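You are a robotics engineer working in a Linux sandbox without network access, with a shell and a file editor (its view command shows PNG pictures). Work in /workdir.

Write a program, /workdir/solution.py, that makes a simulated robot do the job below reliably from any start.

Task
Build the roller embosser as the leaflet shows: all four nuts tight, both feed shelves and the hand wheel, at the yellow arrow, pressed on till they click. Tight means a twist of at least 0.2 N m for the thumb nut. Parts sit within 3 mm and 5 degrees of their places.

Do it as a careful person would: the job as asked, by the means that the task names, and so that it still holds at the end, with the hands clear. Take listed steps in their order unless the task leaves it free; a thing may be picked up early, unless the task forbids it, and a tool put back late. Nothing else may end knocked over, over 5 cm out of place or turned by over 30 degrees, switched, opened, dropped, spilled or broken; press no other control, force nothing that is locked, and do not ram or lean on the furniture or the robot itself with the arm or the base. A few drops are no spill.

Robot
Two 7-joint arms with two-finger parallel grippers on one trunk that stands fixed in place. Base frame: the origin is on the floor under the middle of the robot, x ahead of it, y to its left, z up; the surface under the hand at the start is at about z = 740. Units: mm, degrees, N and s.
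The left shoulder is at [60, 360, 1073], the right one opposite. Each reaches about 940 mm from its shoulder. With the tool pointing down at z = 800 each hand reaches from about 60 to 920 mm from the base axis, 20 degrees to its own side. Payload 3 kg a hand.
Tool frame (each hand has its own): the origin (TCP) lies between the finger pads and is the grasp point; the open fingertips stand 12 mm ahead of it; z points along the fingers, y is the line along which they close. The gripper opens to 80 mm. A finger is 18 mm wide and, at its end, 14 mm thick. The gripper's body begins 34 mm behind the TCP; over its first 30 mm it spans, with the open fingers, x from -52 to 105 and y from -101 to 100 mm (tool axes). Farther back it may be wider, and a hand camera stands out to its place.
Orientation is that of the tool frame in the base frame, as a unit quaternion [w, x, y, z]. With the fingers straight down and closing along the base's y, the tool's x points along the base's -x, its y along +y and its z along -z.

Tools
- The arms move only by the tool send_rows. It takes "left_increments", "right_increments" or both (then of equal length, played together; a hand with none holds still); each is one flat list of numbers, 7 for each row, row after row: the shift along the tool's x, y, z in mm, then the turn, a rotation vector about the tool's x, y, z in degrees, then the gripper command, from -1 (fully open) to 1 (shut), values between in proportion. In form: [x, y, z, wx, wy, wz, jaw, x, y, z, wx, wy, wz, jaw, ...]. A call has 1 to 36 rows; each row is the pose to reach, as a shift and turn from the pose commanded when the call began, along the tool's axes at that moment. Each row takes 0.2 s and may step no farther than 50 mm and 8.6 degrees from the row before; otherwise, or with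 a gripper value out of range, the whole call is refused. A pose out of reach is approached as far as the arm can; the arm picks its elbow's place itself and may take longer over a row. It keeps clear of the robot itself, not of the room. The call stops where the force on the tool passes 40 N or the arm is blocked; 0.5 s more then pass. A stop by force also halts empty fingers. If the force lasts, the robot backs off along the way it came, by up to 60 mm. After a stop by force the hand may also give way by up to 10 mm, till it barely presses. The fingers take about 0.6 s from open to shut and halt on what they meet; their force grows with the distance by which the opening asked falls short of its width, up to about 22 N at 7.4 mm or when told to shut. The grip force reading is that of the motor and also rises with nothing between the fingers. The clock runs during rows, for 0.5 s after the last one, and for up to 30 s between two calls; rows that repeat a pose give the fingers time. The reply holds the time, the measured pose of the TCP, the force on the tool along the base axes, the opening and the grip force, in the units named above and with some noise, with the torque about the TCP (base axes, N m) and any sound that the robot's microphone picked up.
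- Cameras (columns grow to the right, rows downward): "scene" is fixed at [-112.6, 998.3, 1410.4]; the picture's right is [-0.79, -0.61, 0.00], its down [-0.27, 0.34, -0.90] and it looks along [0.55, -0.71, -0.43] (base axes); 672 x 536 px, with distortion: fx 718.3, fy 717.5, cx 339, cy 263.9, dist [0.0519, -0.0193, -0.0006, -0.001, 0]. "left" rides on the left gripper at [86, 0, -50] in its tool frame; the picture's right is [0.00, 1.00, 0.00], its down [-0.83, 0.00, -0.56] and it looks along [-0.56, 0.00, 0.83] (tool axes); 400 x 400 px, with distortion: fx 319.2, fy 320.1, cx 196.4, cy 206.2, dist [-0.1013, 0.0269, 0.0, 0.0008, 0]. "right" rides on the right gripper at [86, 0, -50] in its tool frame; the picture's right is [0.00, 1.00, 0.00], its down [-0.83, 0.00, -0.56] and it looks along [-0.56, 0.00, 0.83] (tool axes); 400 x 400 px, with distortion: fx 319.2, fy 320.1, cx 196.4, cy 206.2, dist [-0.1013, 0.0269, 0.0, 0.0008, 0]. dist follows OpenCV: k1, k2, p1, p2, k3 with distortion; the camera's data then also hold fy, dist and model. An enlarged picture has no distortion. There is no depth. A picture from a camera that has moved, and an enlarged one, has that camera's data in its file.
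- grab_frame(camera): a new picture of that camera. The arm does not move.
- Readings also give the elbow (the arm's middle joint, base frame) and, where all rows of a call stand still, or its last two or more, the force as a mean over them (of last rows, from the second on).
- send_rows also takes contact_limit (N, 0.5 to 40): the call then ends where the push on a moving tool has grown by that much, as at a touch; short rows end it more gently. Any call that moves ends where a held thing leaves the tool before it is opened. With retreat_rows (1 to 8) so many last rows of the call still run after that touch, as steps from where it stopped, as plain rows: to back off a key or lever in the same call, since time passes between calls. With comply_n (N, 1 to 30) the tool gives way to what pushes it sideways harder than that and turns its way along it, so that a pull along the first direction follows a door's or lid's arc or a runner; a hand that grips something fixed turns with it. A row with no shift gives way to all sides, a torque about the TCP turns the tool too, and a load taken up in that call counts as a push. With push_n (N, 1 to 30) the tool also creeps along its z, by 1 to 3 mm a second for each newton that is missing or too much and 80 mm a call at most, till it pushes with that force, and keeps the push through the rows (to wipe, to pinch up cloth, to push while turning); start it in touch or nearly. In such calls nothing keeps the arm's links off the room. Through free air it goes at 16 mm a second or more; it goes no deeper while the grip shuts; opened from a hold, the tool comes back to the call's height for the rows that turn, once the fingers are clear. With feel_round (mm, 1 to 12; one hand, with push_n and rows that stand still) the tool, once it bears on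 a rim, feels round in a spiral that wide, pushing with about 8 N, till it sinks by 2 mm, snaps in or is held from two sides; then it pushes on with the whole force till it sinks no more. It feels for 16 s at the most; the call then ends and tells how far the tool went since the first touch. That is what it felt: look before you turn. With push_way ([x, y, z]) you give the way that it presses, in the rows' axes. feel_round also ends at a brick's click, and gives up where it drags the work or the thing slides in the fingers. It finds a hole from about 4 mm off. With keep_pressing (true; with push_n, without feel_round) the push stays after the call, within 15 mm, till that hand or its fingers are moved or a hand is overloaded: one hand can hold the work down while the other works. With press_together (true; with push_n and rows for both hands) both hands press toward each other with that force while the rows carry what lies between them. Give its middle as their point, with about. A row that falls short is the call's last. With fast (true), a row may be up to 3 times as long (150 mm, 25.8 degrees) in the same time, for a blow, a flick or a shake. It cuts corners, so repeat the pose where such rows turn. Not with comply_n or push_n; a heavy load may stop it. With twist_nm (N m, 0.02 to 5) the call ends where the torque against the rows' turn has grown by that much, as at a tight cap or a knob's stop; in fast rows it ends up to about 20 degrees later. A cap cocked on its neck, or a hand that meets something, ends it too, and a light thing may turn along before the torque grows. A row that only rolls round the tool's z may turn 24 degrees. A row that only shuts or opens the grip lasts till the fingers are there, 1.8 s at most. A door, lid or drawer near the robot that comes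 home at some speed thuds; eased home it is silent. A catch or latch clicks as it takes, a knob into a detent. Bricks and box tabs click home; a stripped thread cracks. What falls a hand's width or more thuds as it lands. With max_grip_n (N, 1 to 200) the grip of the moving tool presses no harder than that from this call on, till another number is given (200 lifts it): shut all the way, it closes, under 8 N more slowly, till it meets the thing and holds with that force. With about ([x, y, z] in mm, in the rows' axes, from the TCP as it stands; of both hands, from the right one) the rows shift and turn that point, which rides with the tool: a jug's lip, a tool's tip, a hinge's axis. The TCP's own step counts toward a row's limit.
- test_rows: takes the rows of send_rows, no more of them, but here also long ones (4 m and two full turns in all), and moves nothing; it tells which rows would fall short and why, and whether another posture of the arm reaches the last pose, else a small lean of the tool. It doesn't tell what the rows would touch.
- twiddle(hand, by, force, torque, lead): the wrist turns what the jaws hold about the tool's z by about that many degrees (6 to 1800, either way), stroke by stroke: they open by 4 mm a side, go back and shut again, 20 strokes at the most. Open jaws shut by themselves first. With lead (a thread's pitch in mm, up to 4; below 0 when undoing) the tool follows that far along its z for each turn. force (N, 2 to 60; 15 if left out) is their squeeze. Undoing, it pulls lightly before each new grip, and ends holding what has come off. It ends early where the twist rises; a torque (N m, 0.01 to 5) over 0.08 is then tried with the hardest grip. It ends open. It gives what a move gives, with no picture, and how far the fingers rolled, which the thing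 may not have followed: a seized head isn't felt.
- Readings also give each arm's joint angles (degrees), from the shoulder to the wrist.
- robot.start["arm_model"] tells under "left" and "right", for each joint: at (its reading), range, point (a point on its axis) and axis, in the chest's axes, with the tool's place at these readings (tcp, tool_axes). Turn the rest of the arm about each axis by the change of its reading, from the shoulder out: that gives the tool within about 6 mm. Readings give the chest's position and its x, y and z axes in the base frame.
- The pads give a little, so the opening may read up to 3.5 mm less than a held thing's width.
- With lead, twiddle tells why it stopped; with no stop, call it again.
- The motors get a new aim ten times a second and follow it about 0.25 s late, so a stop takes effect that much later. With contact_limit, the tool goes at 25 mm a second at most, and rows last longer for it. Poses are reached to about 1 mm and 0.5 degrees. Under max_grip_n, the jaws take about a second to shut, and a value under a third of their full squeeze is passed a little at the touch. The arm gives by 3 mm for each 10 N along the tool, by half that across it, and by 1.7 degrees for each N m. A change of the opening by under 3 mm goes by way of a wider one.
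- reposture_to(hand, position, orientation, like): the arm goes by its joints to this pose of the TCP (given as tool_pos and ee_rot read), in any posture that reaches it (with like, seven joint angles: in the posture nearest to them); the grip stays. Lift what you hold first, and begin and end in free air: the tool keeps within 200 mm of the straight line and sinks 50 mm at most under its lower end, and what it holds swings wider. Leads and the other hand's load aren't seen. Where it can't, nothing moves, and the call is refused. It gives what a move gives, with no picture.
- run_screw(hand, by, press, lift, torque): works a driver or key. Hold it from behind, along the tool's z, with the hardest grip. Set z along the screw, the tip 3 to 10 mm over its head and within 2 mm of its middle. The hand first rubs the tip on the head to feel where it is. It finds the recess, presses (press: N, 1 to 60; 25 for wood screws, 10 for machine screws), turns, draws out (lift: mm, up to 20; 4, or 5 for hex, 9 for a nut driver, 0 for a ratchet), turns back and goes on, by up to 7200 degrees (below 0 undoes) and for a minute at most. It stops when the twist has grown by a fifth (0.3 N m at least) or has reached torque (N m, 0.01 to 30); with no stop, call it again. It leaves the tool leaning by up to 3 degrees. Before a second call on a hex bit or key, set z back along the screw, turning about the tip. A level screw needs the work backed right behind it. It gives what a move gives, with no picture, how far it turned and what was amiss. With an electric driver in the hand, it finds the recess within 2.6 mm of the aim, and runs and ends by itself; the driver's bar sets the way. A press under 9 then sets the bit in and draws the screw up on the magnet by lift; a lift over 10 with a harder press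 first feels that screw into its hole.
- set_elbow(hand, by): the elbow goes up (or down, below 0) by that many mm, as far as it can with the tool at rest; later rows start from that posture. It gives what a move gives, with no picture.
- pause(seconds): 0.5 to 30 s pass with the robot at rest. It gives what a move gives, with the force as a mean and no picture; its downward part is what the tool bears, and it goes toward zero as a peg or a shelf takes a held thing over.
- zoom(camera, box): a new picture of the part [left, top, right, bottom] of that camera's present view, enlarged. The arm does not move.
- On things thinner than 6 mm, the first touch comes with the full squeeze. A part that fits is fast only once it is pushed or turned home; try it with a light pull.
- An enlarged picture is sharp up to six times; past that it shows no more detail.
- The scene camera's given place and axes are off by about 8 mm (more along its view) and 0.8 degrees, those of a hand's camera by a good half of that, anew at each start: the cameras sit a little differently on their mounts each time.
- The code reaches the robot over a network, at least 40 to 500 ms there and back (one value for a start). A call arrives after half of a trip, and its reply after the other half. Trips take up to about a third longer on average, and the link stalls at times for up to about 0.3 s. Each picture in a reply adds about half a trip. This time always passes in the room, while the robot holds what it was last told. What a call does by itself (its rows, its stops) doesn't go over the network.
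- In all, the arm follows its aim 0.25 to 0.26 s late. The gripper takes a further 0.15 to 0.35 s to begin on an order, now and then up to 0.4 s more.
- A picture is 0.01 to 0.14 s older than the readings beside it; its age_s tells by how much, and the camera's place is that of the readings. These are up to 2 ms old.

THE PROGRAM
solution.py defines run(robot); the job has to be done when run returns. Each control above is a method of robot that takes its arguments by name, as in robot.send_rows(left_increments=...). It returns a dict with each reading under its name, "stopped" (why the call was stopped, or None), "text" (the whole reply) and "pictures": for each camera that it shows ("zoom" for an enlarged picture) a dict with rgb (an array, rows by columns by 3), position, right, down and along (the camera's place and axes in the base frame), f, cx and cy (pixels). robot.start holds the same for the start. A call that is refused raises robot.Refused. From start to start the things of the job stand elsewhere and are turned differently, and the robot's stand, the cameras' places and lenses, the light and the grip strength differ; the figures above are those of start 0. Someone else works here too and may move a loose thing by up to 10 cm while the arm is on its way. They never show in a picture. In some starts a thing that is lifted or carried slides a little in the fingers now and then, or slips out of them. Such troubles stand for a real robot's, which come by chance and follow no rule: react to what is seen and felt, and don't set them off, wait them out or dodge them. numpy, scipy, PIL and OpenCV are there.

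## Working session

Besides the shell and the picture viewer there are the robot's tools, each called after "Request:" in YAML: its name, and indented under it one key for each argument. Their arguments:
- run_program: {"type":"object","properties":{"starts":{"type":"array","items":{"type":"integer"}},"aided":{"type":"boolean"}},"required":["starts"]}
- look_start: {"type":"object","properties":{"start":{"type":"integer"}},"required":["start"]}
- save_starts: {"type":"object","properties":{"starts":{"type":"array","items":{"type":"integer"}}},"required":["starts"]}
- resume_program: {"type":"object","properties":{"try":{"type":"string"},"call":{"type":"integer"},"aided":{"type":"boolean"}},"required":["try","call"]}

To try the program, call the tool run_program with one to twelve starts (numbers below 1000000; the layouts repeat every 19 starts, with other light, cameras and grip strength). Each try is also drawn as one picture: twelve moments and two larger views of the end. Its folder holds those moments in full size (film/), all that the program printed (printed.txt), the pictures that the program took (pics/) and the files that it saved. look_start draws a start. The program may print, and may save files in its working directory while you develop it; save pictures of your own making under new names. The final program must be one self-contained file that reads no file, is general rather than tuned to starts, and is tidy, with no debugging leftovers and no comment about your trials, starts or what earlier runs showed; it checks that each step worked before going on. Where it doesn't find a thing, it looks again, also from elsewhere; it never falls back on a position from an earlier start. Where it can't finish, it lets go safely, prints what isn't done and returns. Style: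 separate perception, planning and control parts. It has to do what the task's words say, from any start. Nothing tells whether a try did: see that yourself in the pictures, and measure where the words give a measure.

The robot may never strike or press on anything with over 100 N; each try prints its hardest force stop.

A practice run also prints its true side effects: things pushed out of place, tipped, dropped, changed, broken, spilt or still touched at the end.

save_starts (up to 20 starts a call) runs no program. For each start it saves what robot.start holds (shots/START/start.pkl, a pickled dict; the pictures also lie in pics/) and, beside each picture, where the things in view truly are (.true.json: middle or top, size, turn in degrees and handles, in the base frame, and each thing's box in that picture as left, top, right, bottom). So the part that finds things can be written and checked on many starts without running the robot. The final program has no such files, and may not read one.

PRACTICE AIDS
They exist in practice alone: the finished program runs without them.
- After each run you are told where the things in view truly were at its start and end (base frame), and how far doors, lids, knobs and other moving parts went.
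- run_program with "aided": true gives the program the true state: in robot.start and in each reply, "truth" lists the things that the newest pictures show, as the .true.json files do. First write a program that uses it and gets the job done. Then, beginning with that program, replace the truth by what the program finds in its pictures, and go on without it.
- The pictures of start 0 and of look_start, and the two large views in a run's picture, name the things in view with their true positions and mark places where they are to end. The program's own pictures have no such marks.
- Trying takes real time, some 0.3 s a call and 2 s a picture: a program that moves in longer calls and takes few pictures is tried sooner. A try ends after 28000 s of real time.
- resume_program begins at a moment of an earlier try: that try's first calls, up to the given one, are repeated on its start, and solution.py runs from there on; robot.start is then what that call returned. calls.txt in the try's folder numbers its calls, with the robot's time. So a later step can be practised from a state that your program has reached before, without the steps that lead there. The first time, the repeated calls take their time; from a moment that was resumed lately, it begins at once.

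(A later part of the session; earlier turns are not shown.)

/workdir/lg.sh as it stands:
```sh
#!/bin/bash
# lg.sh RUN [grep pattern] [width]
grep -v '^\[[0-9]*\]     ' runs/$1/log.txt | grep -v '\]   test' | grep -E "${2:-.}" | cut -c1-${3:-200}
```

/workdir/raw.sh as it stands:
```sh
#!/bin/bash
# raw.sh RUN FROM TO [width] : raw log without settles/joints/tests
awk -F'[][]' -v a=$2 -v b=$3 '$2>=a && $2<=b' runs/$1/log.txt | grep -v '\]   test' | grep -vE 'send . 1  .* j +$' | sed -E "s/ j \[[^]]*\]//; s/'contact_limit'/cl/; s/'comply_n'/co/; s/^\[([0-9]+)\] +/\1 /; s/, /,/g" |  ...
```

Request:
run_program:
  starts: [20,22,23,24,26,27,32,35,37]
  aided: true

```text
start 20: the program ran to its end; ended at 2829 s after 1329 calls; force stops 0; side effects: none; picture: runs/023_start20/film.png
truly, at the start (base frame, mm): embosser base middle [536.0, 10.0, 800.0], turned -89.0 degrees; black foot block middle [683.0, 375.0, 766.0], turned -173.0 degrees; white bearing block middle [602.0, 443.0, 755.0], turned -127.0 degrees; red pressure block middle [379.0, 444.0, 746.0], turned -144.0 degrees; black foot block middle [681.0, -51.0, 758.0], turned 177.0 degrees; white bearing block middle [755.0, 250.0, 755.0], turned 120.0 degrees; red pressure block middle [517.0, 375.0, 754.0], turned -141.0 degrees; grey rubber roller middle [409.0, -263.0, 767.0], turned -180.0 degrees; pink star roller middle [474.0, -274.0, 767.0], turned -180.0 degrees; bridge plate middle [705.0, -337.0, 760.0], turned -92.0 degrees; cream feed shelf middle [364.0, 346.0, 773.0], turned 83.0 degrees; cream feed shelf middle [394.0, -51.0, 773.0], turned -120.0 degrees; thumb nut middle [668.0, 292.0, 756.0], turned 120.0 degrees; thumb nut middle [615.0, 190.0, 756.0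], turned 80.0 degrees; thumb nut middle [539.0, 295.0, 756.0], turned -89.0 degrees; thumb nut middle [498.0, 147.0, 756.0], turned -76.0 degrees
truly, at the end (base frame, mm): embosser base middle [538.0, 10.0, 800.0], turned -90.0 degrees; black foot block middle [538.0, 90.0, 776.0], turned -90.0 degrees; white bearing block middle [538.0, 91.0, 809.0], turned -90.0 degrees; red pressure block middle [537.0, 91.0, 830.0], turned -90.0 degrees; black foot block middle [539.0, -70.0, 776.0], turned 90.0 degrees; white bearing block middle [539.0, -69.0, 809.0], turned 90.0 degrees; red pressure block middle [538.0, -70.0, 830.0], turned -90.0 degrees; grey rubber roller middle [538.0, 9.0, 788.0], turned -180.0 degrees; pink star roller middle [539.0, 1.0, 819.0], turned -180.0 degrees; bridge plate middle [538.0, 10.0, 850.0], turned -90.0 degrees; cream feed shelf middle [581.0, 11.0, 783.0], turned 90.0 degrees; cream feed shelf middle [495.0, 10.0, 783.0], turned 90.0 degrees; thumb nut middle [564.0, -70.0, 852.0], turned 54.0 degrees; thumb nut middle [512.0, 90.0, 852.0], turned 20.0 degrees; thumb nut middle [564.0, 90.0, 852.0], turned -141.0 degrees; thumb nut middle [512.0, -70.0, 852.0], turned -132.0 degrees
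422 white bearing block: setting it down elsewhere for a better grip
2355 BUILT; audit
2829 The embosser is built. | 2829s sim, 4326s real, 195 pics

start 22: the program ran to its end; ended at 2908 s after 1334 calls; force stops 0; side effects: none; picture: runs/023_start22/film.png
truly, at the start (base frame, mm): embosser base middle [441.0, -209.0, 800.0], turned -90.0 degrees; black foot block middle [494.0, 184.0, 766.0], turned -90.0 degrees; white bearing block middle [301.0, -140.0, 755.0], turned -145.0 degrees; red pressure block middle [665.0, 83.0, 746.0], turned -83.0 degrees; black foot block middle [489.0, 94.0, 766.0], turned -81.0 degrees; white bearing block middle [447.0, -40.0, 763.0], turned 151.0 degrees; red pressure block middle [320.0, 128.0, 754.0], turned 121.0 degrees; grey rubber roller middle [311.0, -460.0, 767.0], turned -180.0 degrees; pink star roller middle [376.0, -471.0, 767.0], turned -180.0 degrees; bridge plate middle [550.0, -485.0, 762.0], turned 80.0 degrees; cream feed shelf middle [302.0, 261.0, 773.0], turned -30.0 degrees; cream feed shelf middle [286.0, 16.0, 781.0], turned 96.0 degrees; thumb nut middle [607.0, -144.0, 748.0], turned 112.0 degrees; thumb nut middle [580.0, -231.0, 748.0], turned 109.0 degrees; thumb nut middle [533.0, -30.0, 756.0], turned -177.0 degrees; thumb nut middle [392.0, -25.0, 756.0], turned 90.0 degrees
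truly, at the end (base frame, mm): embosser base middle [437.0, -210.0, 800.0], turned -91.0 degrees; black foot block middle [436.0, -290.0, 776.0], turned 89.0 degrees; white bearing block middle [438.0, -130.0, 809.0], turned 89.0 degrees; red pressure block middle [436.0, -290.0, 830.0], turned 89.0 degrees; white bearing block middle [435.0, -290.0, 809.0], turned 89.0 degrees; red pressure block middle [439.0, -130.0, 830.0], turned 89.0 degrees; grey rubber roller middle [437.0, -209.0, 788.0], turned -1.0 degrees; bridge plate middle [436.0, -210.0, 850.0], turned 89.0 degrees; cream feed shelf middle [480.0, -211.0, 783.0], turned -91.0 degrees; cream feed shelf middle [394.0, -209.0, 783.0], turned 89.0 degrees; thumb nut middle [413.0, -130.0, 852.0], turned -176.0 degrees; thumb nut middle [465.0, -130.0, 852.0], turned 11.0 degrees; thumb nut middle [462.0, -290.0, 852.0], turned 125.0 degrees; thumb nut middle [410.0, -289.0, 852.0], turned 38.0 degrees; black hand wheel middle [435.0, -317.0, 819.0], turned 179.0 degrees; roller board middle [435.0, -460.0, 754.0], turned -90.0 degrees
774 red pressure block: it has been moved
2429 BUILT; audit
2908 The embosser is built. | 2908s sim, 4667s real, 202 pics

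start 23: the program ran to its end; ended at 2897 s after 1372 calls; force stops 0; side effects: none; picture: runs/023_start23/film.png
truly, at the start (base frame, mm): embosser base middle [490.0, -100.0, 800.0], turned -90.0 degrees; black foot block middle [722.0, 293.0, 758.0], turned -78.0 degrees; white bearing block middle [553.0, 344.0, 755.0], turned 2.0 degrees; red pressure block middle [602.0, 238.0, 754.0], turned 97.0 degrees; black foot block middle [637.0, -20.0, 758.0], turned -150.0 degrees; white bearing block middle [392.0, 54.0, 763.0], turned -23.0 degrees; red pressure block middle [460.0, 211.0, 754.0], turned -170.0 degrees; grey rubber roller middle [360.0, -364.0, 767.0], turned 177.0 degrees; pink star roller middle [425.0, -379.0, 767.0], turned 177.0 degrees; bridge plate middle [593.0, -377.0, 762.0], turned -93.0 degrees; cream feed shelf middle [384.0, 375.0, 773.0], turned -18.0 degrees; cream feed shelf middle [362.0, 156.0, 781.0], turned -85.0 degrees; thumb nut middle [689.0, 211.0, 748.0], turned -64.0 degrees; thumb nut middle [620.0, 134.0, 756.0], turned -25.0 degrees; thumb nut middle [579.0, 78.0, 756.0], turned -24.0 degrees; thumb nut middle [442.0, 75.0, 756.0], turned 90.0 degrees
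truly, at the end (base frame, mm): embosser base middle [489.0, -98.0, 800.0], turned -91.0 degrees; black foot block middle [488.0, -179.0, 776.0], turned 90.0 degrees; white bearing block middle [488.0, -178.0, 809.0], turned -91.0 degrees; red pressure block middle [488.0, -179.0, 830.0], turned -90.0 degrees; black foot block middle [490.0, -18.0, 776.0], turned 90.0 degrees; white bearing block middle [490.0, -18.0, 809.0], turned -91.0 degrees; red pressure block middle [489.0, -18.0, 830.0], turned 89.0 degrees; grey rubber roller middle [489.0, -99.0, 788.0], turned 180.0 degrees; bridge plate middle [488.0, -98.0, 850.0], turned -91.0 degrees; cream feed shelf middle [446.0, -98.0, 783.0], turned -90.0 degrees; cream feed shelf middle [532.0, -99.0, 783.0], turned 90.0 degrees; thumb nut middle [463.0, -18.0, 852.0], turned -126.0 degrees; thumb nut middle [514.0, -179.0, 852.0], turned -66.0 degrees; thumb nut middle [515.0, -19.0, 852.0], turned -49.0 degrees; thumb nut middle [462.0, -178.0, 852.0], turned 46.0 degrees; black hand wheel middle [488.0, -206.0, 819.0], turned 179.0 degrees
2365 BUILT; audit
2896 The embosser is built. | 2896s sim, 4401s real, 200 pics

start 24: the program ran to its end; ended at 2836 s after 1271 calls; force stops 0; side effects: none; picture: runs/023_start24/film.png
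truly, at the start (base frame, mm): embosser base middle [490.0, -100.0, 800.0], turned -90.0 degrees; black foot block middle [703.0, 294.0, 758.0], turned -126.0 degrees; white bearing block middle [745.0, 181.0, 755.0], turned -151.0 degrees; red pressure block middle [507.0, 334.0, 746.0], turned -134.0 degrees; black foot block middle [625.0, 13.0, 758.0], turned -96.0 degrees; white bearing block middle [361.0, -99.0, 755.0], turned -175.0 degrees; red pressure block middle [483.0, 255.0, 754.0], turned -90.0 degrees; grey rubber roller middle [362.0, -404.0, 767.0], turned -172.0 degrees; pink star roller middle [428.0, -406.0, 767.0], turned -172.0 degrees; bridge plate middle [592.0, -372.0, 762.0], turned -82.0 degrees; cream feed shelf middle [335.0, 228.0, 777.0], turned 154.0 degrees; cream feed shelf middle [342.0, 51.0, 773.0], turned 131.0 degrees; thumb nut middle [640.0, -44.0, 748.0], turned -109.0 degrees; thumb nut middle [584.0, 107.0, 756.0], turned -40.0 degrees; thumb nut middle [480.0, 90.0, 756.0], turned -104.0 degrees; thumb nut middle [444.0, 41.0, 756.0], turned 56.0 degrees
truly, at the end (base frame, mm): embosser base middle [489.0, -102.0, 800.0], turned -92.0 degrees; white bearing block middle [487.0, -183.0, 809.0], turned 89.0 degrees; red pressure block middle [491.0, -22.0, 830.0], turned -92.0 degrees; black foot block middle [491.0, -23.0, 776.0], turned -92.0 degrees; white bearing block middle [492.0, -22.0, 809.0], turned -92.0 degrees; red pressure block middle [487.0, -183.0, 830.0], turned 89.0 degrees; grey rubber roller middle [489.0, -103.0, 788.0], turned 178.0 degrees; pink star roller middle [489.0, -112.0, 819.0], turned 178.0 degrees; bridge plate middle [488.0, -103.0, 850.0], turned -92.0 degrees; cream feed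 shelf middle [446.0, -101.0, 783.0], turned 89.0 degrees; cream feed shelf middle [532.0, -104.0, 783.0], turned 88.0 degrees; thumb nut middle [465.0, -22.0, 852.0], turned 150.0 degrees; thumb nut middle [461.0, -182.0, 852.0], turned -106.0 degrees; thumb nut middle [513.0, -183.0, 852.0], turned -125.0 degrees; thumb nut middle [517.0, -23.0, 852.0], turned 10.0 degrees; black hand wheel middle [487.0, -209.0, 819.0], turned 178.0 degrees
2341 BUILT; audit
2836 The embosser is built. | 2836s sim, 4523s real, 188 pics

start 26: the program ran to its end; ended at 2837 s after 1323 calls; force stops 0; side effects: none; picture: runs/023_start26/film.png
truly, at the start (base frame, mm): embosser base middle [448.0, -156.0, 800.0], turned -81.0 degrees; black foot block middle [593.0, -101.0, 758.0], turned -111.0 degrees; white bearing block middle [572.0, 175.0, 763.0], turned 140.0 degrees; red pressure block middle [321.0, -85.0, 746.0], turned -15.0 degrees; black foot block middle [296.0, 120.0, 758.0], turned -13.0 degrees; white bearing block middle [695.0, 236.0, 755.0], turned -157.0 degrees; red pressure block middle [595.0, 319.0, 746.0], turned 172.0 degrees; grey rubber roller middle [361.0, -411.0, 767.0], turned 180.0 degrees; pink star roller middle [426.0, -422.0, 767.0], turned 180.0 degrees; bridge plate middle [646.0, -485.0, 762.0], turned 8.0 degrees; cream feed shelf middle [453.0, 156.0, 781.0], turned 153.0 degrees; cream feed shelf middle [387.0, 34.0, 781.0], turned 88.0 degrees; thumb nut middle [674.0, 77.0, 748.0], turned -70.0 degrees; thumb nut middle [562.0, 94.0, 756.0], turned 36.0 degrees; thumb nut middle [487.0, -5.0, 756.0], turned -152.0 degrees; thumb nut middle [455.0, 62.0, 756.0], turned -162.0 degrees
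truly, at the end (base frame, mm): embosser base middle [447.0, -157.0, 800.0], turned -82.0 degrees; black foot block middle [457.0, -237.0, 776.0], turned 97.0 degrees; white bearing block middle [436.0, -78.0, 809.0], turned 98.0 degrees; red pressure block middle [436.0, -78.0, 830.0], turned 98.0 degrees; black foot block middle [436.0, -77.0, 776.0], turned -82.0 degrees; white bearing block middle [457.0, -237.0, 809.0], turned 98.0 degrees; red pressure block middle [457.0, -236.0, 830.0], turned 98.0 degrees; grey rubber roller middle [447.0, -156.0, 788.0], turned -172.0 degrees; bridge plate middle [447.0, -156.0, 850.0], turned 98.0 degrees; cream feed shelf middle [404.0, -163.0, 783.0], turned 98.0 degrees; cream feed shelf middle [489.0, -151.0, 783.0], turned -82.0 degrees; thumb nut middle [431.0, -240.0, 852.0], turned -138.0 degrees; thumb nut middle [462.0, -74.0, 852.0], turned -6.0 degrees; thumb nut middle [410.0, -81.0, 852.0], turned 151.0 degrees; thumb nut middle [483.0, -233.0, 852.0], turned 152.0 degrees; black hand wheel middle [461.0, -263.0, 819.0], turned -172.0 degrees
446 white bearing block: it has been moved
888 red pressure block: setting it down elsewhere for a better grip
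2340 BUILT; audit
2837 The embosser is built. | 2837s sim, 4025s real, 205 pics

start 27: the program ran to its end; ended at 2971 s after 1479 calls; force stops 0; side effects: none; picture: runs/023_start27/film.png
truly, at the start (base frame, mm): embosser base middle [585.0, 13.0, 800.0], turned -89.0 degrees; black foot block middle [595.0, 249.0, 766.0], turned 79.0 degrees; white bearing block middle [681.0, 452.0, 755.0], turned 120.0 degrees; red pressure block middle [839.0, 331.0, 746.0], turned 80.0 degrees; black foot block middle [720.0, 247.0, 766.0], turned 13.0 degrees; white bearing block middle [730.0, 29.0, 755.0], turned 49.0 degrees; red pressure block middle [816.0, 246.0, 746.0], turned 35.0 degrees; grey rubber roller middle [459.0, -311.0, 767.0], turned -174.0 degrees; pink star roller middle [525.0, -315.0, 767.0], turned -174.0 degrees; bridge plate middle [690.0, -285.0, 762.0], turned -84.0 degrees; cream feed shelf middle [447.0, 386.0, 773.0], turned 28.0 degrees; cream feed shelf middle [583.0, 347.0, 781.0], turned 171.0 degrees; thumb nut middle [698.0, 162.0, 756.0], turned 112.0 degrees; thumb nut middle [648.0, 194.0, 756.0], turned -97.0 degrees; thumb nut middle [568.0, 172.0, 756.0], turned -87.0 degrees; thumb nut middle [504.0, 204.0, 756.0], turned 150.0 degrees
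truly, at the end (base frame, mm): embosser base middle [583.0, 13.0, 800.0], turned -90.0 degrees; black foot block middle [583.0, -67.0, 776.0], turned -90.0 degrees; white bearing block middle [582.0, 93.0, 809.0], turned 90.0 degrees; red pressure block middle [583.0, 93.0, 830.0], turned -90.0 degrees; black foot block middle [583.0, 93.0, 776.0], turned 90.0 degrees; white bearing block middle [583.0, -67.0, 809.0], turned 90.0 degrees; red pressure block middle [583.0, -67.0, 830.0], turned -90.0 degrees; grey rubber roller middle [583.0, 14.0, 788.0], turned -180.0 degrees; bridge plate middle [583.0, 13.0, 850.0], turned -89.0 degrees; cream feed shelf middle [540.0, 13.0, 783.0], turned -90.0 degrees; cream feed shelf middle [626.0, 13.0, 783.0], turned -90.0 degrees; thumb nut middle [609.0, 93.0, 852.0], turned -111.0 degrees; thumb nut middle [609.0, -67.0, 852.0], turned -143.0 degrees; thumb nut middle [557.0, -67.0, 852.0], turned -148.0 degrees; thumb nut middle [557.0, 93.0, 852.0], turned 126.0 degrees; black hand wheel middle [583.0, -95.0, 819.0], turned -180.0 degrees
738 red pressure block: it has been moved
1790 thumb nut: it slipped out of the fingers
1836 thumb nut: setting it down elsewhere for a better grip
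1890 thumb nut: setting it down elsewhere for a better grip
2479 BUILT; audit
2971 The embosser is built. | 2971s sim, 4788s real, 218 pics

start 32: the program ran to its end; ended at 2689 s after 1349 calls; force stops 0; side effects: none; picture: runs/023_start32/film.png
truly, at the start (base frame, mm): embosser base middle [550.0, -147.0, 800.0], turned 76.0 degrees; black foot block middle [804.0, 165.0, 764.0], turned 57.0 degrees; white bearing block middle [532.0, 307.0, 755.0], turned -156.0 degrees; red pressure block middle [687.0, 33.0, 754.0], turned -90.0 degrees; black foot block middle [673.0, 124.0, 766.0], turned -137.0 degrees; white bearing block middle [767.0, 265.0, 755.0], turned -126.0 degrees; red pressure block middle [658.0, 287.0, 746.0], turned -65.0 degrees; grey rubber roller middle [521.0, -478.0, 767.0], turned -171.0 degrees; pink star roller middle [587.0, -479.0, 767.0], turned -171.0 degrees; bridge plate middle [767.0, -424.0, 762.0], turned 94.0 degrees; cream feed shelf middle [513.0, 90.0, 777.0], turned 13.0 degrees; cream feed shelf middle [756.0, -205.0, 773.0], turned -91.0 degrees; thumb nut middle [799.0, 59.0, 751.0], turned 36.0 degrees; thumb nut middle [700.0, -114.0, 748.0], turned 125.0 degrees; thumb nut middle [611.0, 69.0, 756.0], turned 161.0 degrees; thumb nut middle [592.0, 25.0, 756.0], turned 90.0 degrees
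truly, at the end (base frame, mm): embosser base middle [547.0, -144.0, 800.0], turned 76.0 degrees; black foot block middle [528.0, -221.0, 776.0], turned 76.0 degrees; white bearing block middle [528.0, -222.0, 809.0], turned -104.0 degrees; red pressure block middle [528.0, -222.0, 830.0], turned -104.0 degrees; grey rubber roller middle [547.0, -145.0, 788.0], turned 166.0 degrees; pink star roller middle [550.0, -132.0, 819.0], turned -14.0 degrees; bridge plate middle [546.0, -144.0, 850.0], turned 76.0 degrees; cream feed shelf middle [588.0, -154.0, 783.0], turned 76.0 degrees; cream feed shelf middle [505.0, -133.0, 783.0], turned 76.0 degrees; thumb nut middle [552.0, -228.0, 852.0], turned -112.0 degrees; thumb nut middle [502.0, -215.0, 852.0], turned 142.0 degrees; thumb nut middle [591.0, -73.0, 852.0], turned 51.0 degrees; black hand wheel middle [573.0, -37.0, 819.0], turned -14.0 degrees; roller board middle [644.0, -457.0, 754.0], turned -81.0 degrees
1608 thumb nut: setting it down elsewhere for a better grip
2258 BUILT; audit
2689 The embosser is built. | 2689s sim, 4268s real, 199 pics

start 35: the program ran to its end; ended at 1918 s after 1293 calls; force stops 0; side effects: none; picture: runs/023_start35/film.png
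truly, at the start (base frame, mm): embosser base middle [559.0, -53.0, 800.0], turned 103.0 degrees; black foot block middle [605.0, 423.0, 758.0], turned -75.0 degrees; white bearing block middle [709.0, 176.0, 763.0], turned -5.0 degrees; red pressure block middle [803.0, 257.0, 746.0], turned 122.0 degrees; black foot block middle [890.0, 351.0, 758.0], turned 14.0 degrees; white bearing block middle [570.0, 265.0, 763.0], turned -60.0 degrees; red pressure block middle [686.0, 333.0, 754.0], turned 74.0 degrees; grey rubber roller middle [469.0, -342.0, 767.0], turned -175.0 degrees; pink star roller middle [535.0, -347.0, 767.0], turned -175.0 degrees; bridge plate middle [682.0, -412.0, 762.0], turned 174.0 degrees; cream feed shelf middle [442.0, 345.0, 777.0], turned 90.0 degrees; cream feed shelf middle [434.0, 150.0, 781.0], turned 112.0 degrees; thumb nut middle [743.0, -63.0, 748.0], turned 97.0 degrees; thumb nut middle [666.0, 151.0, 756.0], turned -87.0 degrees; thumb nut middle [598.0, 125.0, 756.0], turned 90.0 degrees; thumb nut middle [517.0, 121.0, 756.0], turned 116.0 degrees
truly, at the end (base frame, mm): embosser base middle [558.0, -53.0, 800.0], turned 103.0 degrees; black foot block middle [541.0, 24.0, 776.0], turned 103.0 degrees; white bearing block middle [540.0, 25.0, 809.0], turned -77.0 degrees; red pressure block middle [575.0, -132.0, 830.0], turned 103.0 degrees; white bearing block middle [575.0, -132.0, 809.0], turned 103.0 degrees; red pressure block middle [540.0, 25.0, 830.0], turned -77.0 degrees; grey rubber roller middle [558.0, -54.0, 788.0], turned -168.0 degrees; pink star roller middle [556.0, -43.0, 819.0], turned 13.0 degrees; bridge plate middle [682.0, -412.0, 762.0], turned 174.0 degrees; cream feed shelf middle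 [600.0, -44.0, 783.0], turned 103.0 degrees; cream feed shelf middle [516.0, -63.0, 783.0], turned 103.0 degrees; thumb nut middle [743.0, -63.0, 748.0], turned 97.0 degrees; thumb nut middle [666.0, 151.0, 756.0], turned -87.0 degrees; thumb nut middle [598.0, 125.0, 756.0], turned 90.0 degrees; thumb nut middle [517.0, 121.0, 756.0], turned 116.0 degrees; black hand wheel middle [607.0, -328.0, 775.0], turned -176.0 degrees
1016 red pressure block: it slipped out of the fingers
1133 red pressure block: it doesn't sit in its place
1222 red pressure block: it doesn't sit in its place
1324 red pressure block: it doesn't sit in its place
1424 red pressure block: it doesn't sit in its place
1516 red pressure block: it doesn't sit in its place
1614 red pressure block: it doesn't sit in its place
1918 Not finished: no further red pressure block was found. Still to fit: 1 x red pressure block, 1 x bridge plate, 4 x thumb nut, 1 x hand wheel. Nut | 1918s sim, 2400s real, 189 pics

start 37: the program ran to its end; ended at 3191 s after 1369 calls; force stops 0; side effects: none; picture: runs/023_start37/film.png
truly, at the start (base frame, mm): embosser base middle [553.0, -14.0, 800.0], turned -18.0 degrees; black foot block middle [586.0, 471.0, 758.0], turned 146.0 degrees; white bearing block middle [437.0, 296.0, 763.0], turned -15.0 degrees; red pressure block middle [614.0, 284.0, 754.0], turned -81.0 degrees; black foot block middle [372.0, 405.0, 763.0], turned -153.0 degrees; white bearing block middle [294.0, 315.0, 755.0], turned -5.0 degrees; red pressure block middle [460.0, 397.0, 752.0], turned -1.0 degrees; grey rubber roller middle [361.0, -261.0, 767.0], turned -180.0 degrees; pink star roller middle [426.0, -272.0, 767.0], turned 180.0 degrees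; bridge plate middle [593.0, -260.0, 762.0], turned -90.0 degrees; cream feed shelf middle [375.0, 47.0, 773.0], turned 79.0 degrees; cream feed shelf middle [360.0, 216.0, 781.0], turned 103.0 degrees; thumb nut middle [561.0, 175.0, 756.0], turned -69.0 degrees; thumb nut middle [520.0, 274.0, 756.0], turned 171.0 degrees; thumb nut middle [498.0, 175.0, 756.0], turned 90.0 degrees; thumb nut middle [452.0, 147.0, 756.0], turned 35.0 degrees
truly, at the end (base frame, mm): embosser base middle [623.0, -233.0, 800.0], turned -109.0 degrees; black foot block middle [597.0, -309.0, 776.0], turned -109.0 degrees; white bearing block middle [649.0, -157.0, 809.0], turned -109.0 degrees; red pressure block middle [650.0, -157.0, 830.0], turned 71.0 degrees; black foot block middle [649.0, -157.0, 776.0], turned 71.0 degrees; white bearing block middle [597.0, -309.0, 809.0], turned 71.0 degrees; red pressure block middle [598.0, -309.0, 830.0], turned 71.0 degrees; grey rubber roller middle [622.0, -235.0, 788.0], turned 161.0 degrees; pink star roller middle [619.0, -244.0, 819.0], turned 161.0 degrees; bridge plate middle [624.0, -232.0, 850.0], turned -109.0 degrees; cream feed shelf middle [664.0, -247.0, 783.0], turned -109.0 degrees; cream feed shelf middle [583.0, -219.0, 783.0], turned -109.0 degrees; thumb nut middle [622.0, -317.0, 852.0], turned 176.0 degrees; thumb nut middle [674.0, -165.0, 852.0], turned 39.0 degrees; thumb nut middle [624.0, -149.0, 852.0], turned -36.0 degrees; thumb nut middle [573.0, -300.0, 852.0], turned -131.0 degrees
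2849 thumb nut: the base doesn't show where it was
2901 thumb nut: the base doesn't show where it was
2953 thumb nut: the base doesn't show where it was
3010 thumb nut: the base doesn't show where it was
3064 thumb nut: the base doesn't show where it was
3113 thumb nut: the base doesn't show where it was
3174 thumb nut: the base doesn't show where it was
3191 Not finished: thumb nut: it did not work in 12 attempts. Still to fit: 1 x hand wheel. Nuts known to be tight: 0 of 4. | 3191s sim, 4284s real, 188 pics
```

```bash
cd /workdir; ./lg.sh 023_start37 'PRINT|BASE' 170 | awk -F'[][]' '$2>900' | cut -c1-170 | head -60
```

```text
[923] BASE [83] True 0.63 [-0.6, -0.4, -0.1][-0.0, -0.0, 0.3] [552.3, -14.5, 739.4] y-17.8 t0.0 TRUE[553.0, -14.0, 800.0] y-18.0 t0
[961] BASE [84] True 0.79 [-0.0, 0.1, -0.1][0.0, 0.0, -0.1] [552.3, -14.4, 739.3] y-17.9 t0.0 TRUE[553.0, -14.0, 800.0] y-18.0 t0
[972] BASE [84, 85, 86] True 0.75 [0.0, 0.2, -0.0][0.0, 0.0, -0.0] [552.3, -14.2, 739.3] y-17.9 t0.0 TRUE[553.0, -14.0, 800.0] y-18.0 t0
[972] PRINT feed shelf: fitted
[1050] PRINT feed shelf: it slipped out of the fingers
[1079] BASE [93, 94] True 0.8 [-0.0, -0.1, -0.1][-0.0, 0.0, -0.1] [552.3, -14.3, 739.2] y-17.9 t0.0 TRUE[553.0, -14.0, 800.0] y-18.0 t0
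[1124] BASE [98] True 0.74 [-0.2, 0.7, 0.2][-0.0, -0.0, -0.1] [552.2, -13.6, 739.4] y-18.1 t0.0 TRUE[553.0, -14.0, 800.0] y-18.0 t0
[1152] BASE [99] True 0.59 [0.5, -0.8, 0.1][-0.0, 0.0, 0.1] [552.7, -14.3, 739.5] y-18.0 t0.0 TRUE[553.0, -14.0, 800.0] y-18.0 t0
[1161] BASE [99, 100, 101] True 0.6 [0.0, -0.0, 0.1][-0.0, 0.0, -0.1] [552.7, -14.4, 739.6] y-18.0 t0.0 TRUE[553.0, -14.0, 800.0] y-18.0 t0
[1161] PRINT feed shelf: fitted
[1232] PRINT red pressure block: it slipped out of the fingers
[1254] BASE [108, 109] True 0.77 [-0.4, 0.1, -0.1][-0.0, 0.0, 0.1] [552.3, -14.3, 739.5] y-18.0 t0.0 TRUE[553.0, -14.0, 800.0] y-18.0 t0
[1294] BASE [113] True 0.56 [-0.0, 0.6, 0.0][-0.0, -0.0, 0.0] [552.3, -13.6, 739.5] y-17.9 t0.0 TRUE[553.0, -14.0, 800.0] y-18.0 t0
[1304] BASE [114] True 0.6 [0.0, 0.1, 0.0][-0.0, -0.0, 0.1] [552.4, -13.5, 739.6] y-17.9 t0.0 TRUE[553.0, -14.0, 800.0] y-18.0 t0
[1304] PRINT red pressure block: fitted
[1350] BASE [118] True 0.69 [-0.2, -0.1, 0.0][-0.0, 0.0, -0.1] [552.1, -13.7, 739.6] y-18.0 t0.0 TRUE[553.0, -14.0, 800.0] y-18.0 t0
[1362] BASE [119] True 0.67 [-0.1, 0.2, 0.0][-0.0, -0.0, -0.0] [552.0, -13.5, 739.6] y-18.0 t0.0 TRUE[553.0, -14.0, 800.0] y-18.0 t0
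[1362] PRINT red pressure block: fitted
[1398] BASE [123] True 0.0 [0.0, 0.0, 0.0][0.0, 0.0, 0.0] [552.0, -13.5, 739.6] y-18.0 t0.0 TRUE[553.0, -14.0, 800.0] y-18.0 t0
[1407] BASE [124] True 0.82 [0.2, -0.7, -0.1][0.0, 0.0, -0.1] [552.3, -14.1, 739.5] y-18.0 t0.0 TRUE[553.0, -14.0, 800.0] y-18.0 t0
[1407] PRINT bridge plate: fitted
[1463] BASE [128] True 0.66 [0.1, 0.0, -0.0][0.0, 0.0, 0.0] [552.4, -14.1, 739.5] y-18.0 t0.0 TRUE[553.0, -14.0, 800.0] y-18.0 t0
[1680] BASE [129] True 0.67 [-0.5, -0.6, -0.1][0.0, 0.0, 0.1] [551.9, -14.7, 739.5] y-18.0 t0.0 TRUE[553.0, -14.0, 800.0] y-18.0 t0
[1680] PRINT thumb nut: fitted
[1717] BASE [133] True 0.49 [0.1, 0.4, 0.0][0.0, -0.0, -0.1] [552.0, -14.2, 739.5] y-18.0 t0.0 TRUE[553.0, -14.0, 800.0] y-18.0 t0
[1933] BASE [134] True 0.68 [-0.0, 0.3, 0.1][0.0, -0.0, 0.0] [552.0, -14.0, 739.6] y-18.0 t0.0 TRUE[553.0, -14.0, 800.0] y-18.0 t0
[1933] PRINT thumb nut: fitted
[1984] BASE [138] True 0.63 [0.4, -0.2, -0.0][0.0, -0.0, 0.0] [552.4, -14.2, 739.5] y-18.0 t0.0 TRUE[553.0, -14.0, 800.0] y-18.0 t0
[2203] BASE [139] True 0.62 [-0.3, 0.2, -0.0][0.0, -0.0, 0.0] [552.2, -14.0, 739.5] y-18.0 t0.0 TRUE[553.0, -14.0, 800.0] y-18.0 t0
[2203] PRINT thumb nut: fitted
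[2242] BASE [143] True 0.54 [-0.0, -0.1, 0.0][0.0, 0.0, 0.1] [552.1, -14.1, 739.5] y-17.9 t0.0 TRUE[553.0, -14.0, 800.0] y-18.0 t0
[2454] BASE [144] True 0.54 [-0.6, 0.1, 0.0][0.0, 0.0, 0.2] [551.5, -14.1, 739.5] y-17.7 t0.0 TRUE[552.0, -14.0, 800.0] y-18.0 t0
[2454] PRINT thumb nut: fitted
[2576] PRINT thumb nut: the turning was stopped
[2596] BASE [145, 146] False 0.02 [0.0, 0.0, 0.0][0.0, 0.0, 0.0] [551.5, -14.1, 739.5] y-17.7 t0.0 TRUE[623.0, -233.0, 800.0] y-109.0 t0
[2619] BASE [147, 148] False 0.02 [0.0, 0.0, 0.0][0.0, 0.0, 0.0] [551.5, -14.1, 739.5] y-17.7 t0.0 TRUE[623.0, -233.0, 800.0] y-109.0 t0
[2619] PRINT thumb nut: the base doesn't show where it was
[2657] BASE [149, 150] False 0.02 [0.0, 0.0, 0.0][0.0, 0.0, 0.0] [551.5, -14.1, 739.5] y-17.7 t0.0 TRUE[623.0, -233.0, 800.0] y-109.0 t0
[2676] BASE [151, 152] False 0.02 [0.0, 0.0, 0.0][0.0, 0.0, 0.0] [551.5, -14.1, 739.5] y-17.7 t0.0 TRUE[623.0, -233.0, 800.0] y-109.0 t0
[2676] PRINT thumb nut: the base doesn't show where it was
[2714] BASE [153, 154] False 0.02 [0.0, 0.0, 0.0][0.0, 0.0, 0.0] [551.5, -14.1, 739.5] y-17.7 t0.0 TRUE[623.0, -233.0, 800.0] y-109.0 t0
[2739] BASE [155, 156] False 0.02 [0.0, 0.0, 0.0][0.0, 0.0, 0.0] [551.5, -14.1, 739.5] y-17.7 t0.0 TRUE[623.0, -233.0, 800.0] y-109.0 t0
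[2739] PRINT thumb nut: the base doesn't show where it was
[2773] BASE [157, 158] False 0.02 [0.0, 0.0, 0.0][0.0, 0.0, 0.0] [551.5, -14.1, 739.5] y-17.7 t0.0 TRUE[623.0, -233.0, 800.0] y-109.0 t0
[2792] BASE [159, 160] False 0.02 [0.0, 0.0, 0.0][0.0, 0.0, 0.0] [551.5, -14.1, 739.5] y-17.7 t0.0 TRUE[623.0, -233.0, 800.0] y-109.0 t0
[2792] PRINT thumb nut: the base doesn't show where it was
[2828] BASE [161, 162] False 0.02 [0.0, 0.0, 0.0][0.0, 0.0, 0.0] [551.5, -14.1, 739.5] y-17.7 t0.0 TRUE[623.0, -233.0, 800.0] y-109.0 t0
[2849] BASE [163, 164] False 0.02 [0.0, 0.0, 0.0][0.0, 0.0, 0.0] [551.5, -14.1, 739.5] y-17.7 t0.0 TRUE[623.0, -233.0, 800.0] y-109.0 t0
[2849] PRINT thumb nut: the base doesn't show where it was
[2882] BASE [165, 166] False 0.02 [0.0, 0.0, 0.0][0.0, 0.0, 0.0] [551.5, -14.1, 739.5] y-17.7 t0.0 TRUE[623.0, -233.0, 800.0] y-109.0 t0
[2901] BASE [167, 168] False 0.02 [0.0, 0.0, 0.0][0.0, 0.0, 0.0] [551.5, -14.1, 739.5] y-17.7 t0.0 TRUE[623.0, -233.0, 800.0] y-109.0 t0
[2901] PRINT thumb nut: the base doesn't show where it was
[2932] BASE [169, 170] False 0.02 [0.0, 0.0, 0.0][0.0, 0.0, 0.0] [551.5, -14.1, 739.5] y-17.7 t0.0 TRUE[623.0, -233.0, 800.0] y-109.0 t0
[2953] BASE [171, 172] False 0.02 [0.0, 0.0, 0.0][0.0, 0.0, 0.0] [551.5, -14.1, 739.5] y-17.7 t0.0 TRUE[623.0, -233.0, 800.0] y-109.0 t0
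[2953] PRINT thumb nut: the base doesn't show where it was
[2990] BASE [173, 174] False 0.02 [0.0, 0.0, 0.0][0.0, 0.0, 0.0] [551.5, -14.1, 739.5] y-17.7 t0.0 TRUE[623.0, -233.0, 800.0] y-109.0 t0
[3010] BASE [175, 176] False 0.02 [0.0, 0.0, 0.0][0.0, 0.0, 0.0] [551.5, -14.1, 739.5] y-17.7 t0.0 TRUE[623.0, -233.0, 800.0] y-109.0 t0
[3010] PRINT thumb nut: the base doesn't show where it was
[3046] BASE [177, 178] False 0.02 [0.0, 0.0, 0.0][0.0, 0.0, 0.0] [551.5, -14.1, 739.5] y-17.7 t0.0 TRUE[623.0, -233.0, 800.0] y-109.0 t0
[3064] BASE [179, 180] False 0.02 [0.0, 0.0, 0.0][0.0, 0.0, 0.0] [551.5, -14.1, 739.5] y-17.7 t0.0 TRUE[623.0, -233.0, 800.0] y-109.0 t0
```

```bash
cd /workdir; ./lg.sh 023_start35 'PRINT|SEAT|FIND|AGAIN|HELD|PLAN' 190 | awk -F'[][]' '$2>880 && $2<1240'
```

```text
[910] AGAIN red 0s [86, 87] 0.73 [576.0, -131.1, 837.5] y103.5 t9.5 d[0.1, -1.0, -1.0][2.6, 1.2, 0.1] TRUE[577.0, -131.0, 839.0] y-77.0 t7
[910] PLAN 0s red arm-1 w20/38 lean 10>0 to [576.8, -131.5, 829.5] y103.1 t0.0 grasp[0.0, 14.0, 8.3]
[926] HELD red 89 0.84 [-0.4, 0.3, -0.3][0.1, 0.3, -0.2] [577.2, -131.7, 882.0] y103.0 t0.4 TRUE[577.0, -132.0, 882.0] y-77.0 t1
[936] SEAT red [90] 0.69 [-0.2, 0.4, 9.5][1.4, -2.8, -0.5] [577.1, -130.9, 839.0] y102.6 t3.2 TRUE[577.0, -131.0, 839.0] y-77.0 t7
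[945] SEAT red [90, 91, 92] 0.55 [0.0, 0.5, 7.9][-0.1, -5.3, -0.3] [576.6, -131.0, 837.3] y103.0 t5.3 TRUE[577.0, -131.0, 839.0] y-77.0 t7
[945] PRINT red pressure block: it doesn't sit in its place
[982] AGAIN red 0s [95, 96] 0.71 [576.7, -131.0, 837.3] y103.2 t9.6 d[0.1, 0.0, -0.0][4.1, 1.5, 0.3] TRUE[577.0, -131.0, 839.0] y-77.0 t7
[982] PLAN 1s red arm-1 w20/38 lean 10>0 to [576.7, -131.7, 829.4] y103.2 t0.0 grasp[0.0, 0.0, 10.5]
[1016] FIND 6s {'red': 1} [98, 99] 
[1016] PRINT red pressure block: it slipped out of the fingers
[1059] AGAIN red 0s [102, 103] 0.90 [685.2, 333.9, 753.6] y74.1 t0.6 d[-0.3, -0.1, 0.3][-0.6, 0.1, 0.1] TRUE[686.0, 333.0, 754.0] y74.0 t0
[1059] PLAN 0s red arm1 w20/38 lean 1>0 to [576.6, -131.6, 829.4] y103.2 t0.0 grasp[0.0, 0.0, 8.3]
[1085] HELD red 105 0.79 [-0.4, -0.8, -0.2][-0.1, 0.2, -0.0] [575.6, -130.6, 881.3] y103.2 t0.5 TRUE[576.0, -131.0, 881.0] y-77.0 t0
[1123] SEAT red [106] 0.7 [-0.1, -0.1, 20.2][0.1, -5.7, -0.2] [576.3, -130.4, 849.6] y103.2 t5.6 TRUE[578.0, -131.0, 851.0] y-77.0 t7
[1133] SEAT red [106, 107, 108] 0.79 [0.0, -0.6, 20.9][-0.1, -7.2, -0.1] [577.0, -130.1, 850.2] y103.4 t7.1 TRUE[578.0, -131.0, 851.0] y-77.0 t7
[1133] PRINT red pressure block: it doesn't sit in its place
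[1171] AGAIN red 0s [111, 112] 0.72 [576.9, -130.9, 849.7] y103.1 t11.2 d[-0.2, -0.8, -0.5][3.9, 1.2, -0.3] TRUE[578.0, -131.0, 851.0] y-77.0 t7
[1171] PLAN 0s red arm-1 w20/38 lean 11>0 to [576.7, -131.7, 829.4] y103.1 t0.0 grasp[0.0, 0.0, 8.3]
[1188] HELD red 114 0.76 [-0.1, 0.3, 0.2][0.1, 0.4, 0.0] [577.4, -131.1, 880.6] y103.1 t0.4 TRUE[578.0, -131.0, 881.0] y-77.0 t3
[1213] SEAT red [115] 0.57 [-0.3, 0.2, 21.0][-0.9, -2.4, -0.4] [577.4, -131.0, 850.5] y102.7 t2.6 TRUE[578.0, -131.0, 851.0] y-77.0 t7
[1222] SEAT red [115, 116, 117] 0.63 [-0.0, 0.0, 20.3][-1.3, -6.2, -0.3] [576.9, -131.1, 849.7] y103.0 t6.3 TRUE[578.0, -131.0, 851.0] y-77.0 t7
[1222] PRINT red pressure block: it doesn't sit in its place
```

```bash
cd /workdir; ./raw.sh 023_start37 2452 2582 330; sed -n '/^1[0-9][0-9][0-9] 24[5-9]/p' runs/023_start37/calls.txt | head -3
```

```text
2453 send l 3  [483.7,34.9,890.8] F [-0.3,-0.7,-0.8] w 36.2   
2454 BASE [144] True 0.54 [-0.6,0.1,0.0][0.0,0.0,0.2] [551.5,-14.1,739.5] y-17.7 t0.0 TRUE[552.0,-14.0,800.0] y-18.0 t0
2454 SEAT nut [144] 0.7 [0.7,-1.5,-1.0][-0.4,0.1,0.0] [483.4,33.4,850.3] y-77.7 t0.4 TRUE[484.0,35.0,852.0] y130.0 t0
2454 PRINT thumb nut: fitted
2459 send l 15  [400.4,598.9,1081.2] F [-0.2,0.3,-0.4] w 36.2   
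2461 repo l 0  [399.3,600.2,1079.7] F [-0.1,0.2,-0.3] w 36.2   
2467 send r 18  [633.6,-13.4,889.6] F [0.0,-0.5,-0.3] w 42.0   
2470 send r 3  [635.8,-13.9,891.6] F [0.2,0.6,0.2] w 42.0   
2473 send r 8 {cl: 8} [636.7,-13.3,859.5] F [0.6,-0.3,0.0] w 42.0   
2475 send r 3 {cl: 8} [635.6,-14.0,857.9] F [-0.2,0.5,0.6] w 42.0   
2539 twid r 0 {'by': 360,'force': 20,'torque': 0.2,'lead': 2} [635.7,-14.7,858.9] F [-0.9,0.3,-0.6] w 39.7 g0.0 T-0.01  fingers rolled: 332.0 | strokes: 8
2540 send r 3  [635.7,-14.7,858.9] F [-0.1,-0.2,0.3] w 39.7   
2576 twid r 0 {'by': 360,'force': 20,'torque': 0.2,'lead': 2} [635.6,-14.8,858.8] F [-0.6,0.4,-0.5] w 24.5 g16.7 T-0.14 STOP the arm has no room for the strokes fingers rolled: 2.0 | strokes: 5
2576 PRINT thumb nut: the turning was stopped
1102 2450.2 s twiddle
1103 2451.5 s send_rows
1104 2452.7 s send_rows
```

```bash
cd /workdir; ./lg.sh 023_start35 'PRINT|SEAT|HELD' 170 | awk -F'[][]' '$2>500 && $2<890' | grep -E "pink|red|white"; ./raw.sh 023_start35 924 937 200;  ./raw.sh 023_start35 983 1005 250
```

```text
[526] HELD white 57 0.85 [-0.3, -0.5, 0.1][-0.1, -0.4, -0.1] [539.3, 25.2, 890.2] y103.1 t0.3 TRUE[540.0, 25.0, 890.0] y-77.0 t0
[539] SEAT white [58] 0.71 [0.3, -0.6, 1.8][-0.7, -0.1, -0.0] [540.3, 26.3, 809.7] y103.1 t0.7 TRUE[541.0, 26.0, 809.0] y-77.0 t0
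[539] PRINT white bearing block: fitted
[587] HELD pink 62 0.7 [0.1, 0.7, -0.5][-0.0, 0.5, 0.5] [558.2, -52.7, 855.0] y102.7 t0.3 TRUE[556.0, -42.0, 856.0] y15.0 t90
[604] SEAT pink [63] 0.57 [-1.1, 1.0, 0.3][-0.1, 1.4, -0.1] [557.3, -55.3, 818.5] y103.0 t1.4 TRUE[556.0, -44.0, 819.0] y13.0 t90
[604] PRINT pink roller: fitted
[777] PRINT red pressure block: setting it down elsewhere for a better grip
[850] HELD red 80 0.83 [-0.5, -0.4, -0.2][-0.0, 0.2, 0.0] [576.0, -130.5, 882.1] y102.8 t0.4 TRUE[576.0, -131.0, 882.0] y-77.0 t0
[860] SEAT red [81] 0.78 [-0.1, 0.6, 8.4][-1.1, -5.1, -0.1] [575.4, -130.3, 837.7] y103.3 t5.2 TRUE[577.0, -131.0, 839.0] y-77.0 t7
[870] SEAT red [81, 82, 83] 0.89 [0.1, 0.4, 9.1][-1.3, -6.7, -0.0] [575.9, -130.1, 838.6] y103.4 t6.8 TRUE[577.0, -131.0, 839.0] y-77.0 t7
[870] PRINT red pressure block: it doesn't sit in its place
924 send r 3  [564.3,-135.5,893.3] F [0.3,0.5,0.4] w 19.6   
925 send r 3 {cl: 8} [563.8,-135.2,889.9] F [0.2,-0.1,-0.2] w 19.6   
926 HELD red 89 0.84 [-0.4,0.3,-0.3][0.1,0.3,-0.2] [577.2,-131.7,882.0] y103.0 t0.4 TRUE[577.0,-132.0,882.0] y-77.0 t1
926 BASE [89] True 0.67 [0.2,0.9,-0.0][0.0,-0.0,0.1] [558.9,-52.7,739.6] y103.3 t0.0 TRUE[559.0,-53.0,800.0] y103.0 t0
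927 send r 3  [563.3,-134.1,889.0] F [0.8,0.2,-0.8] w 19.6   
931 send r 13 {cl: 10.0,co: 2} [564.1,-134.1,858.2] F [-0.1,-0.1,-0.5] w 19.6  STOP row 13: changed 
932 send r 2 {cl: 11.1,co: 2} [564.0,-134.2,852.4] F [0.7,-0.9,-0.5] w 19.6   
933 send r 6 {cl: 2.0} [564.0,-134.2,852.4] F [0.5,0.6,-0.1] w 19.6  STOP row 3: changed 
936 send r 3  [565.0,-134.3,890.3] F [-0.1,0.6,0.8] w 29.9   
936 BASE [90] True 0.59 [0.4,-0.1,0.0][-0.0,-0.0,-0.1] [559.3,-52.8,739.6] y103.2 t0.0 TRUE[559.0,-53.0,800.0] y103.0 t0
936 SEAT red [90] 0.69 [-0.2,0.4,9.5][1.4,-2.8,-0.5] [577.1,-130.9,839.0] y102.6 t3.2 TRUE[577.0,-131.0,839.0] y-77.0 t7
987 send r 14  [578.8,-140.7,899.9] F [-0.4,-0.5,0.0] w 38.0   
988 send r 3 {cl: 10} [578.6,-139.6,891.6] F [0.2,0.1,-1.1] w 38.0   
989 CONF 97 [0.5,0.7,-0.2][0.7,-0.3,-0.1] TRUE[577.0,-131.0,839.0] y-77.0 t7
993 send r 6 {cl: 6} [576.2,-132.8,847.4] F [-1.0,0.4,-0.8] w 38.0   
995 send r 3 {cl: 14.0} [576.0,-132.6,859.3] F [-0.6,3.2,-1.0] w 19.8   
996 send r 4  [572.9,-133.7,895.9] F [0.3,0.1,0.2] w 0.0   
997 send r 3 {cl: 8} [572.9,-133.6,895.8] F [-0.4,0.5,0.0] w 0.0  STOP row 1: the held thing left the tool 
999 send r 3  [572.8,-133.6,895.9] F [0.6,0.9,-0.5] w 23.9   
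1004 send r 14  [400.0,-600.9,1080.5] F [-1.0,0.0,-0.6] w 23.9   
```

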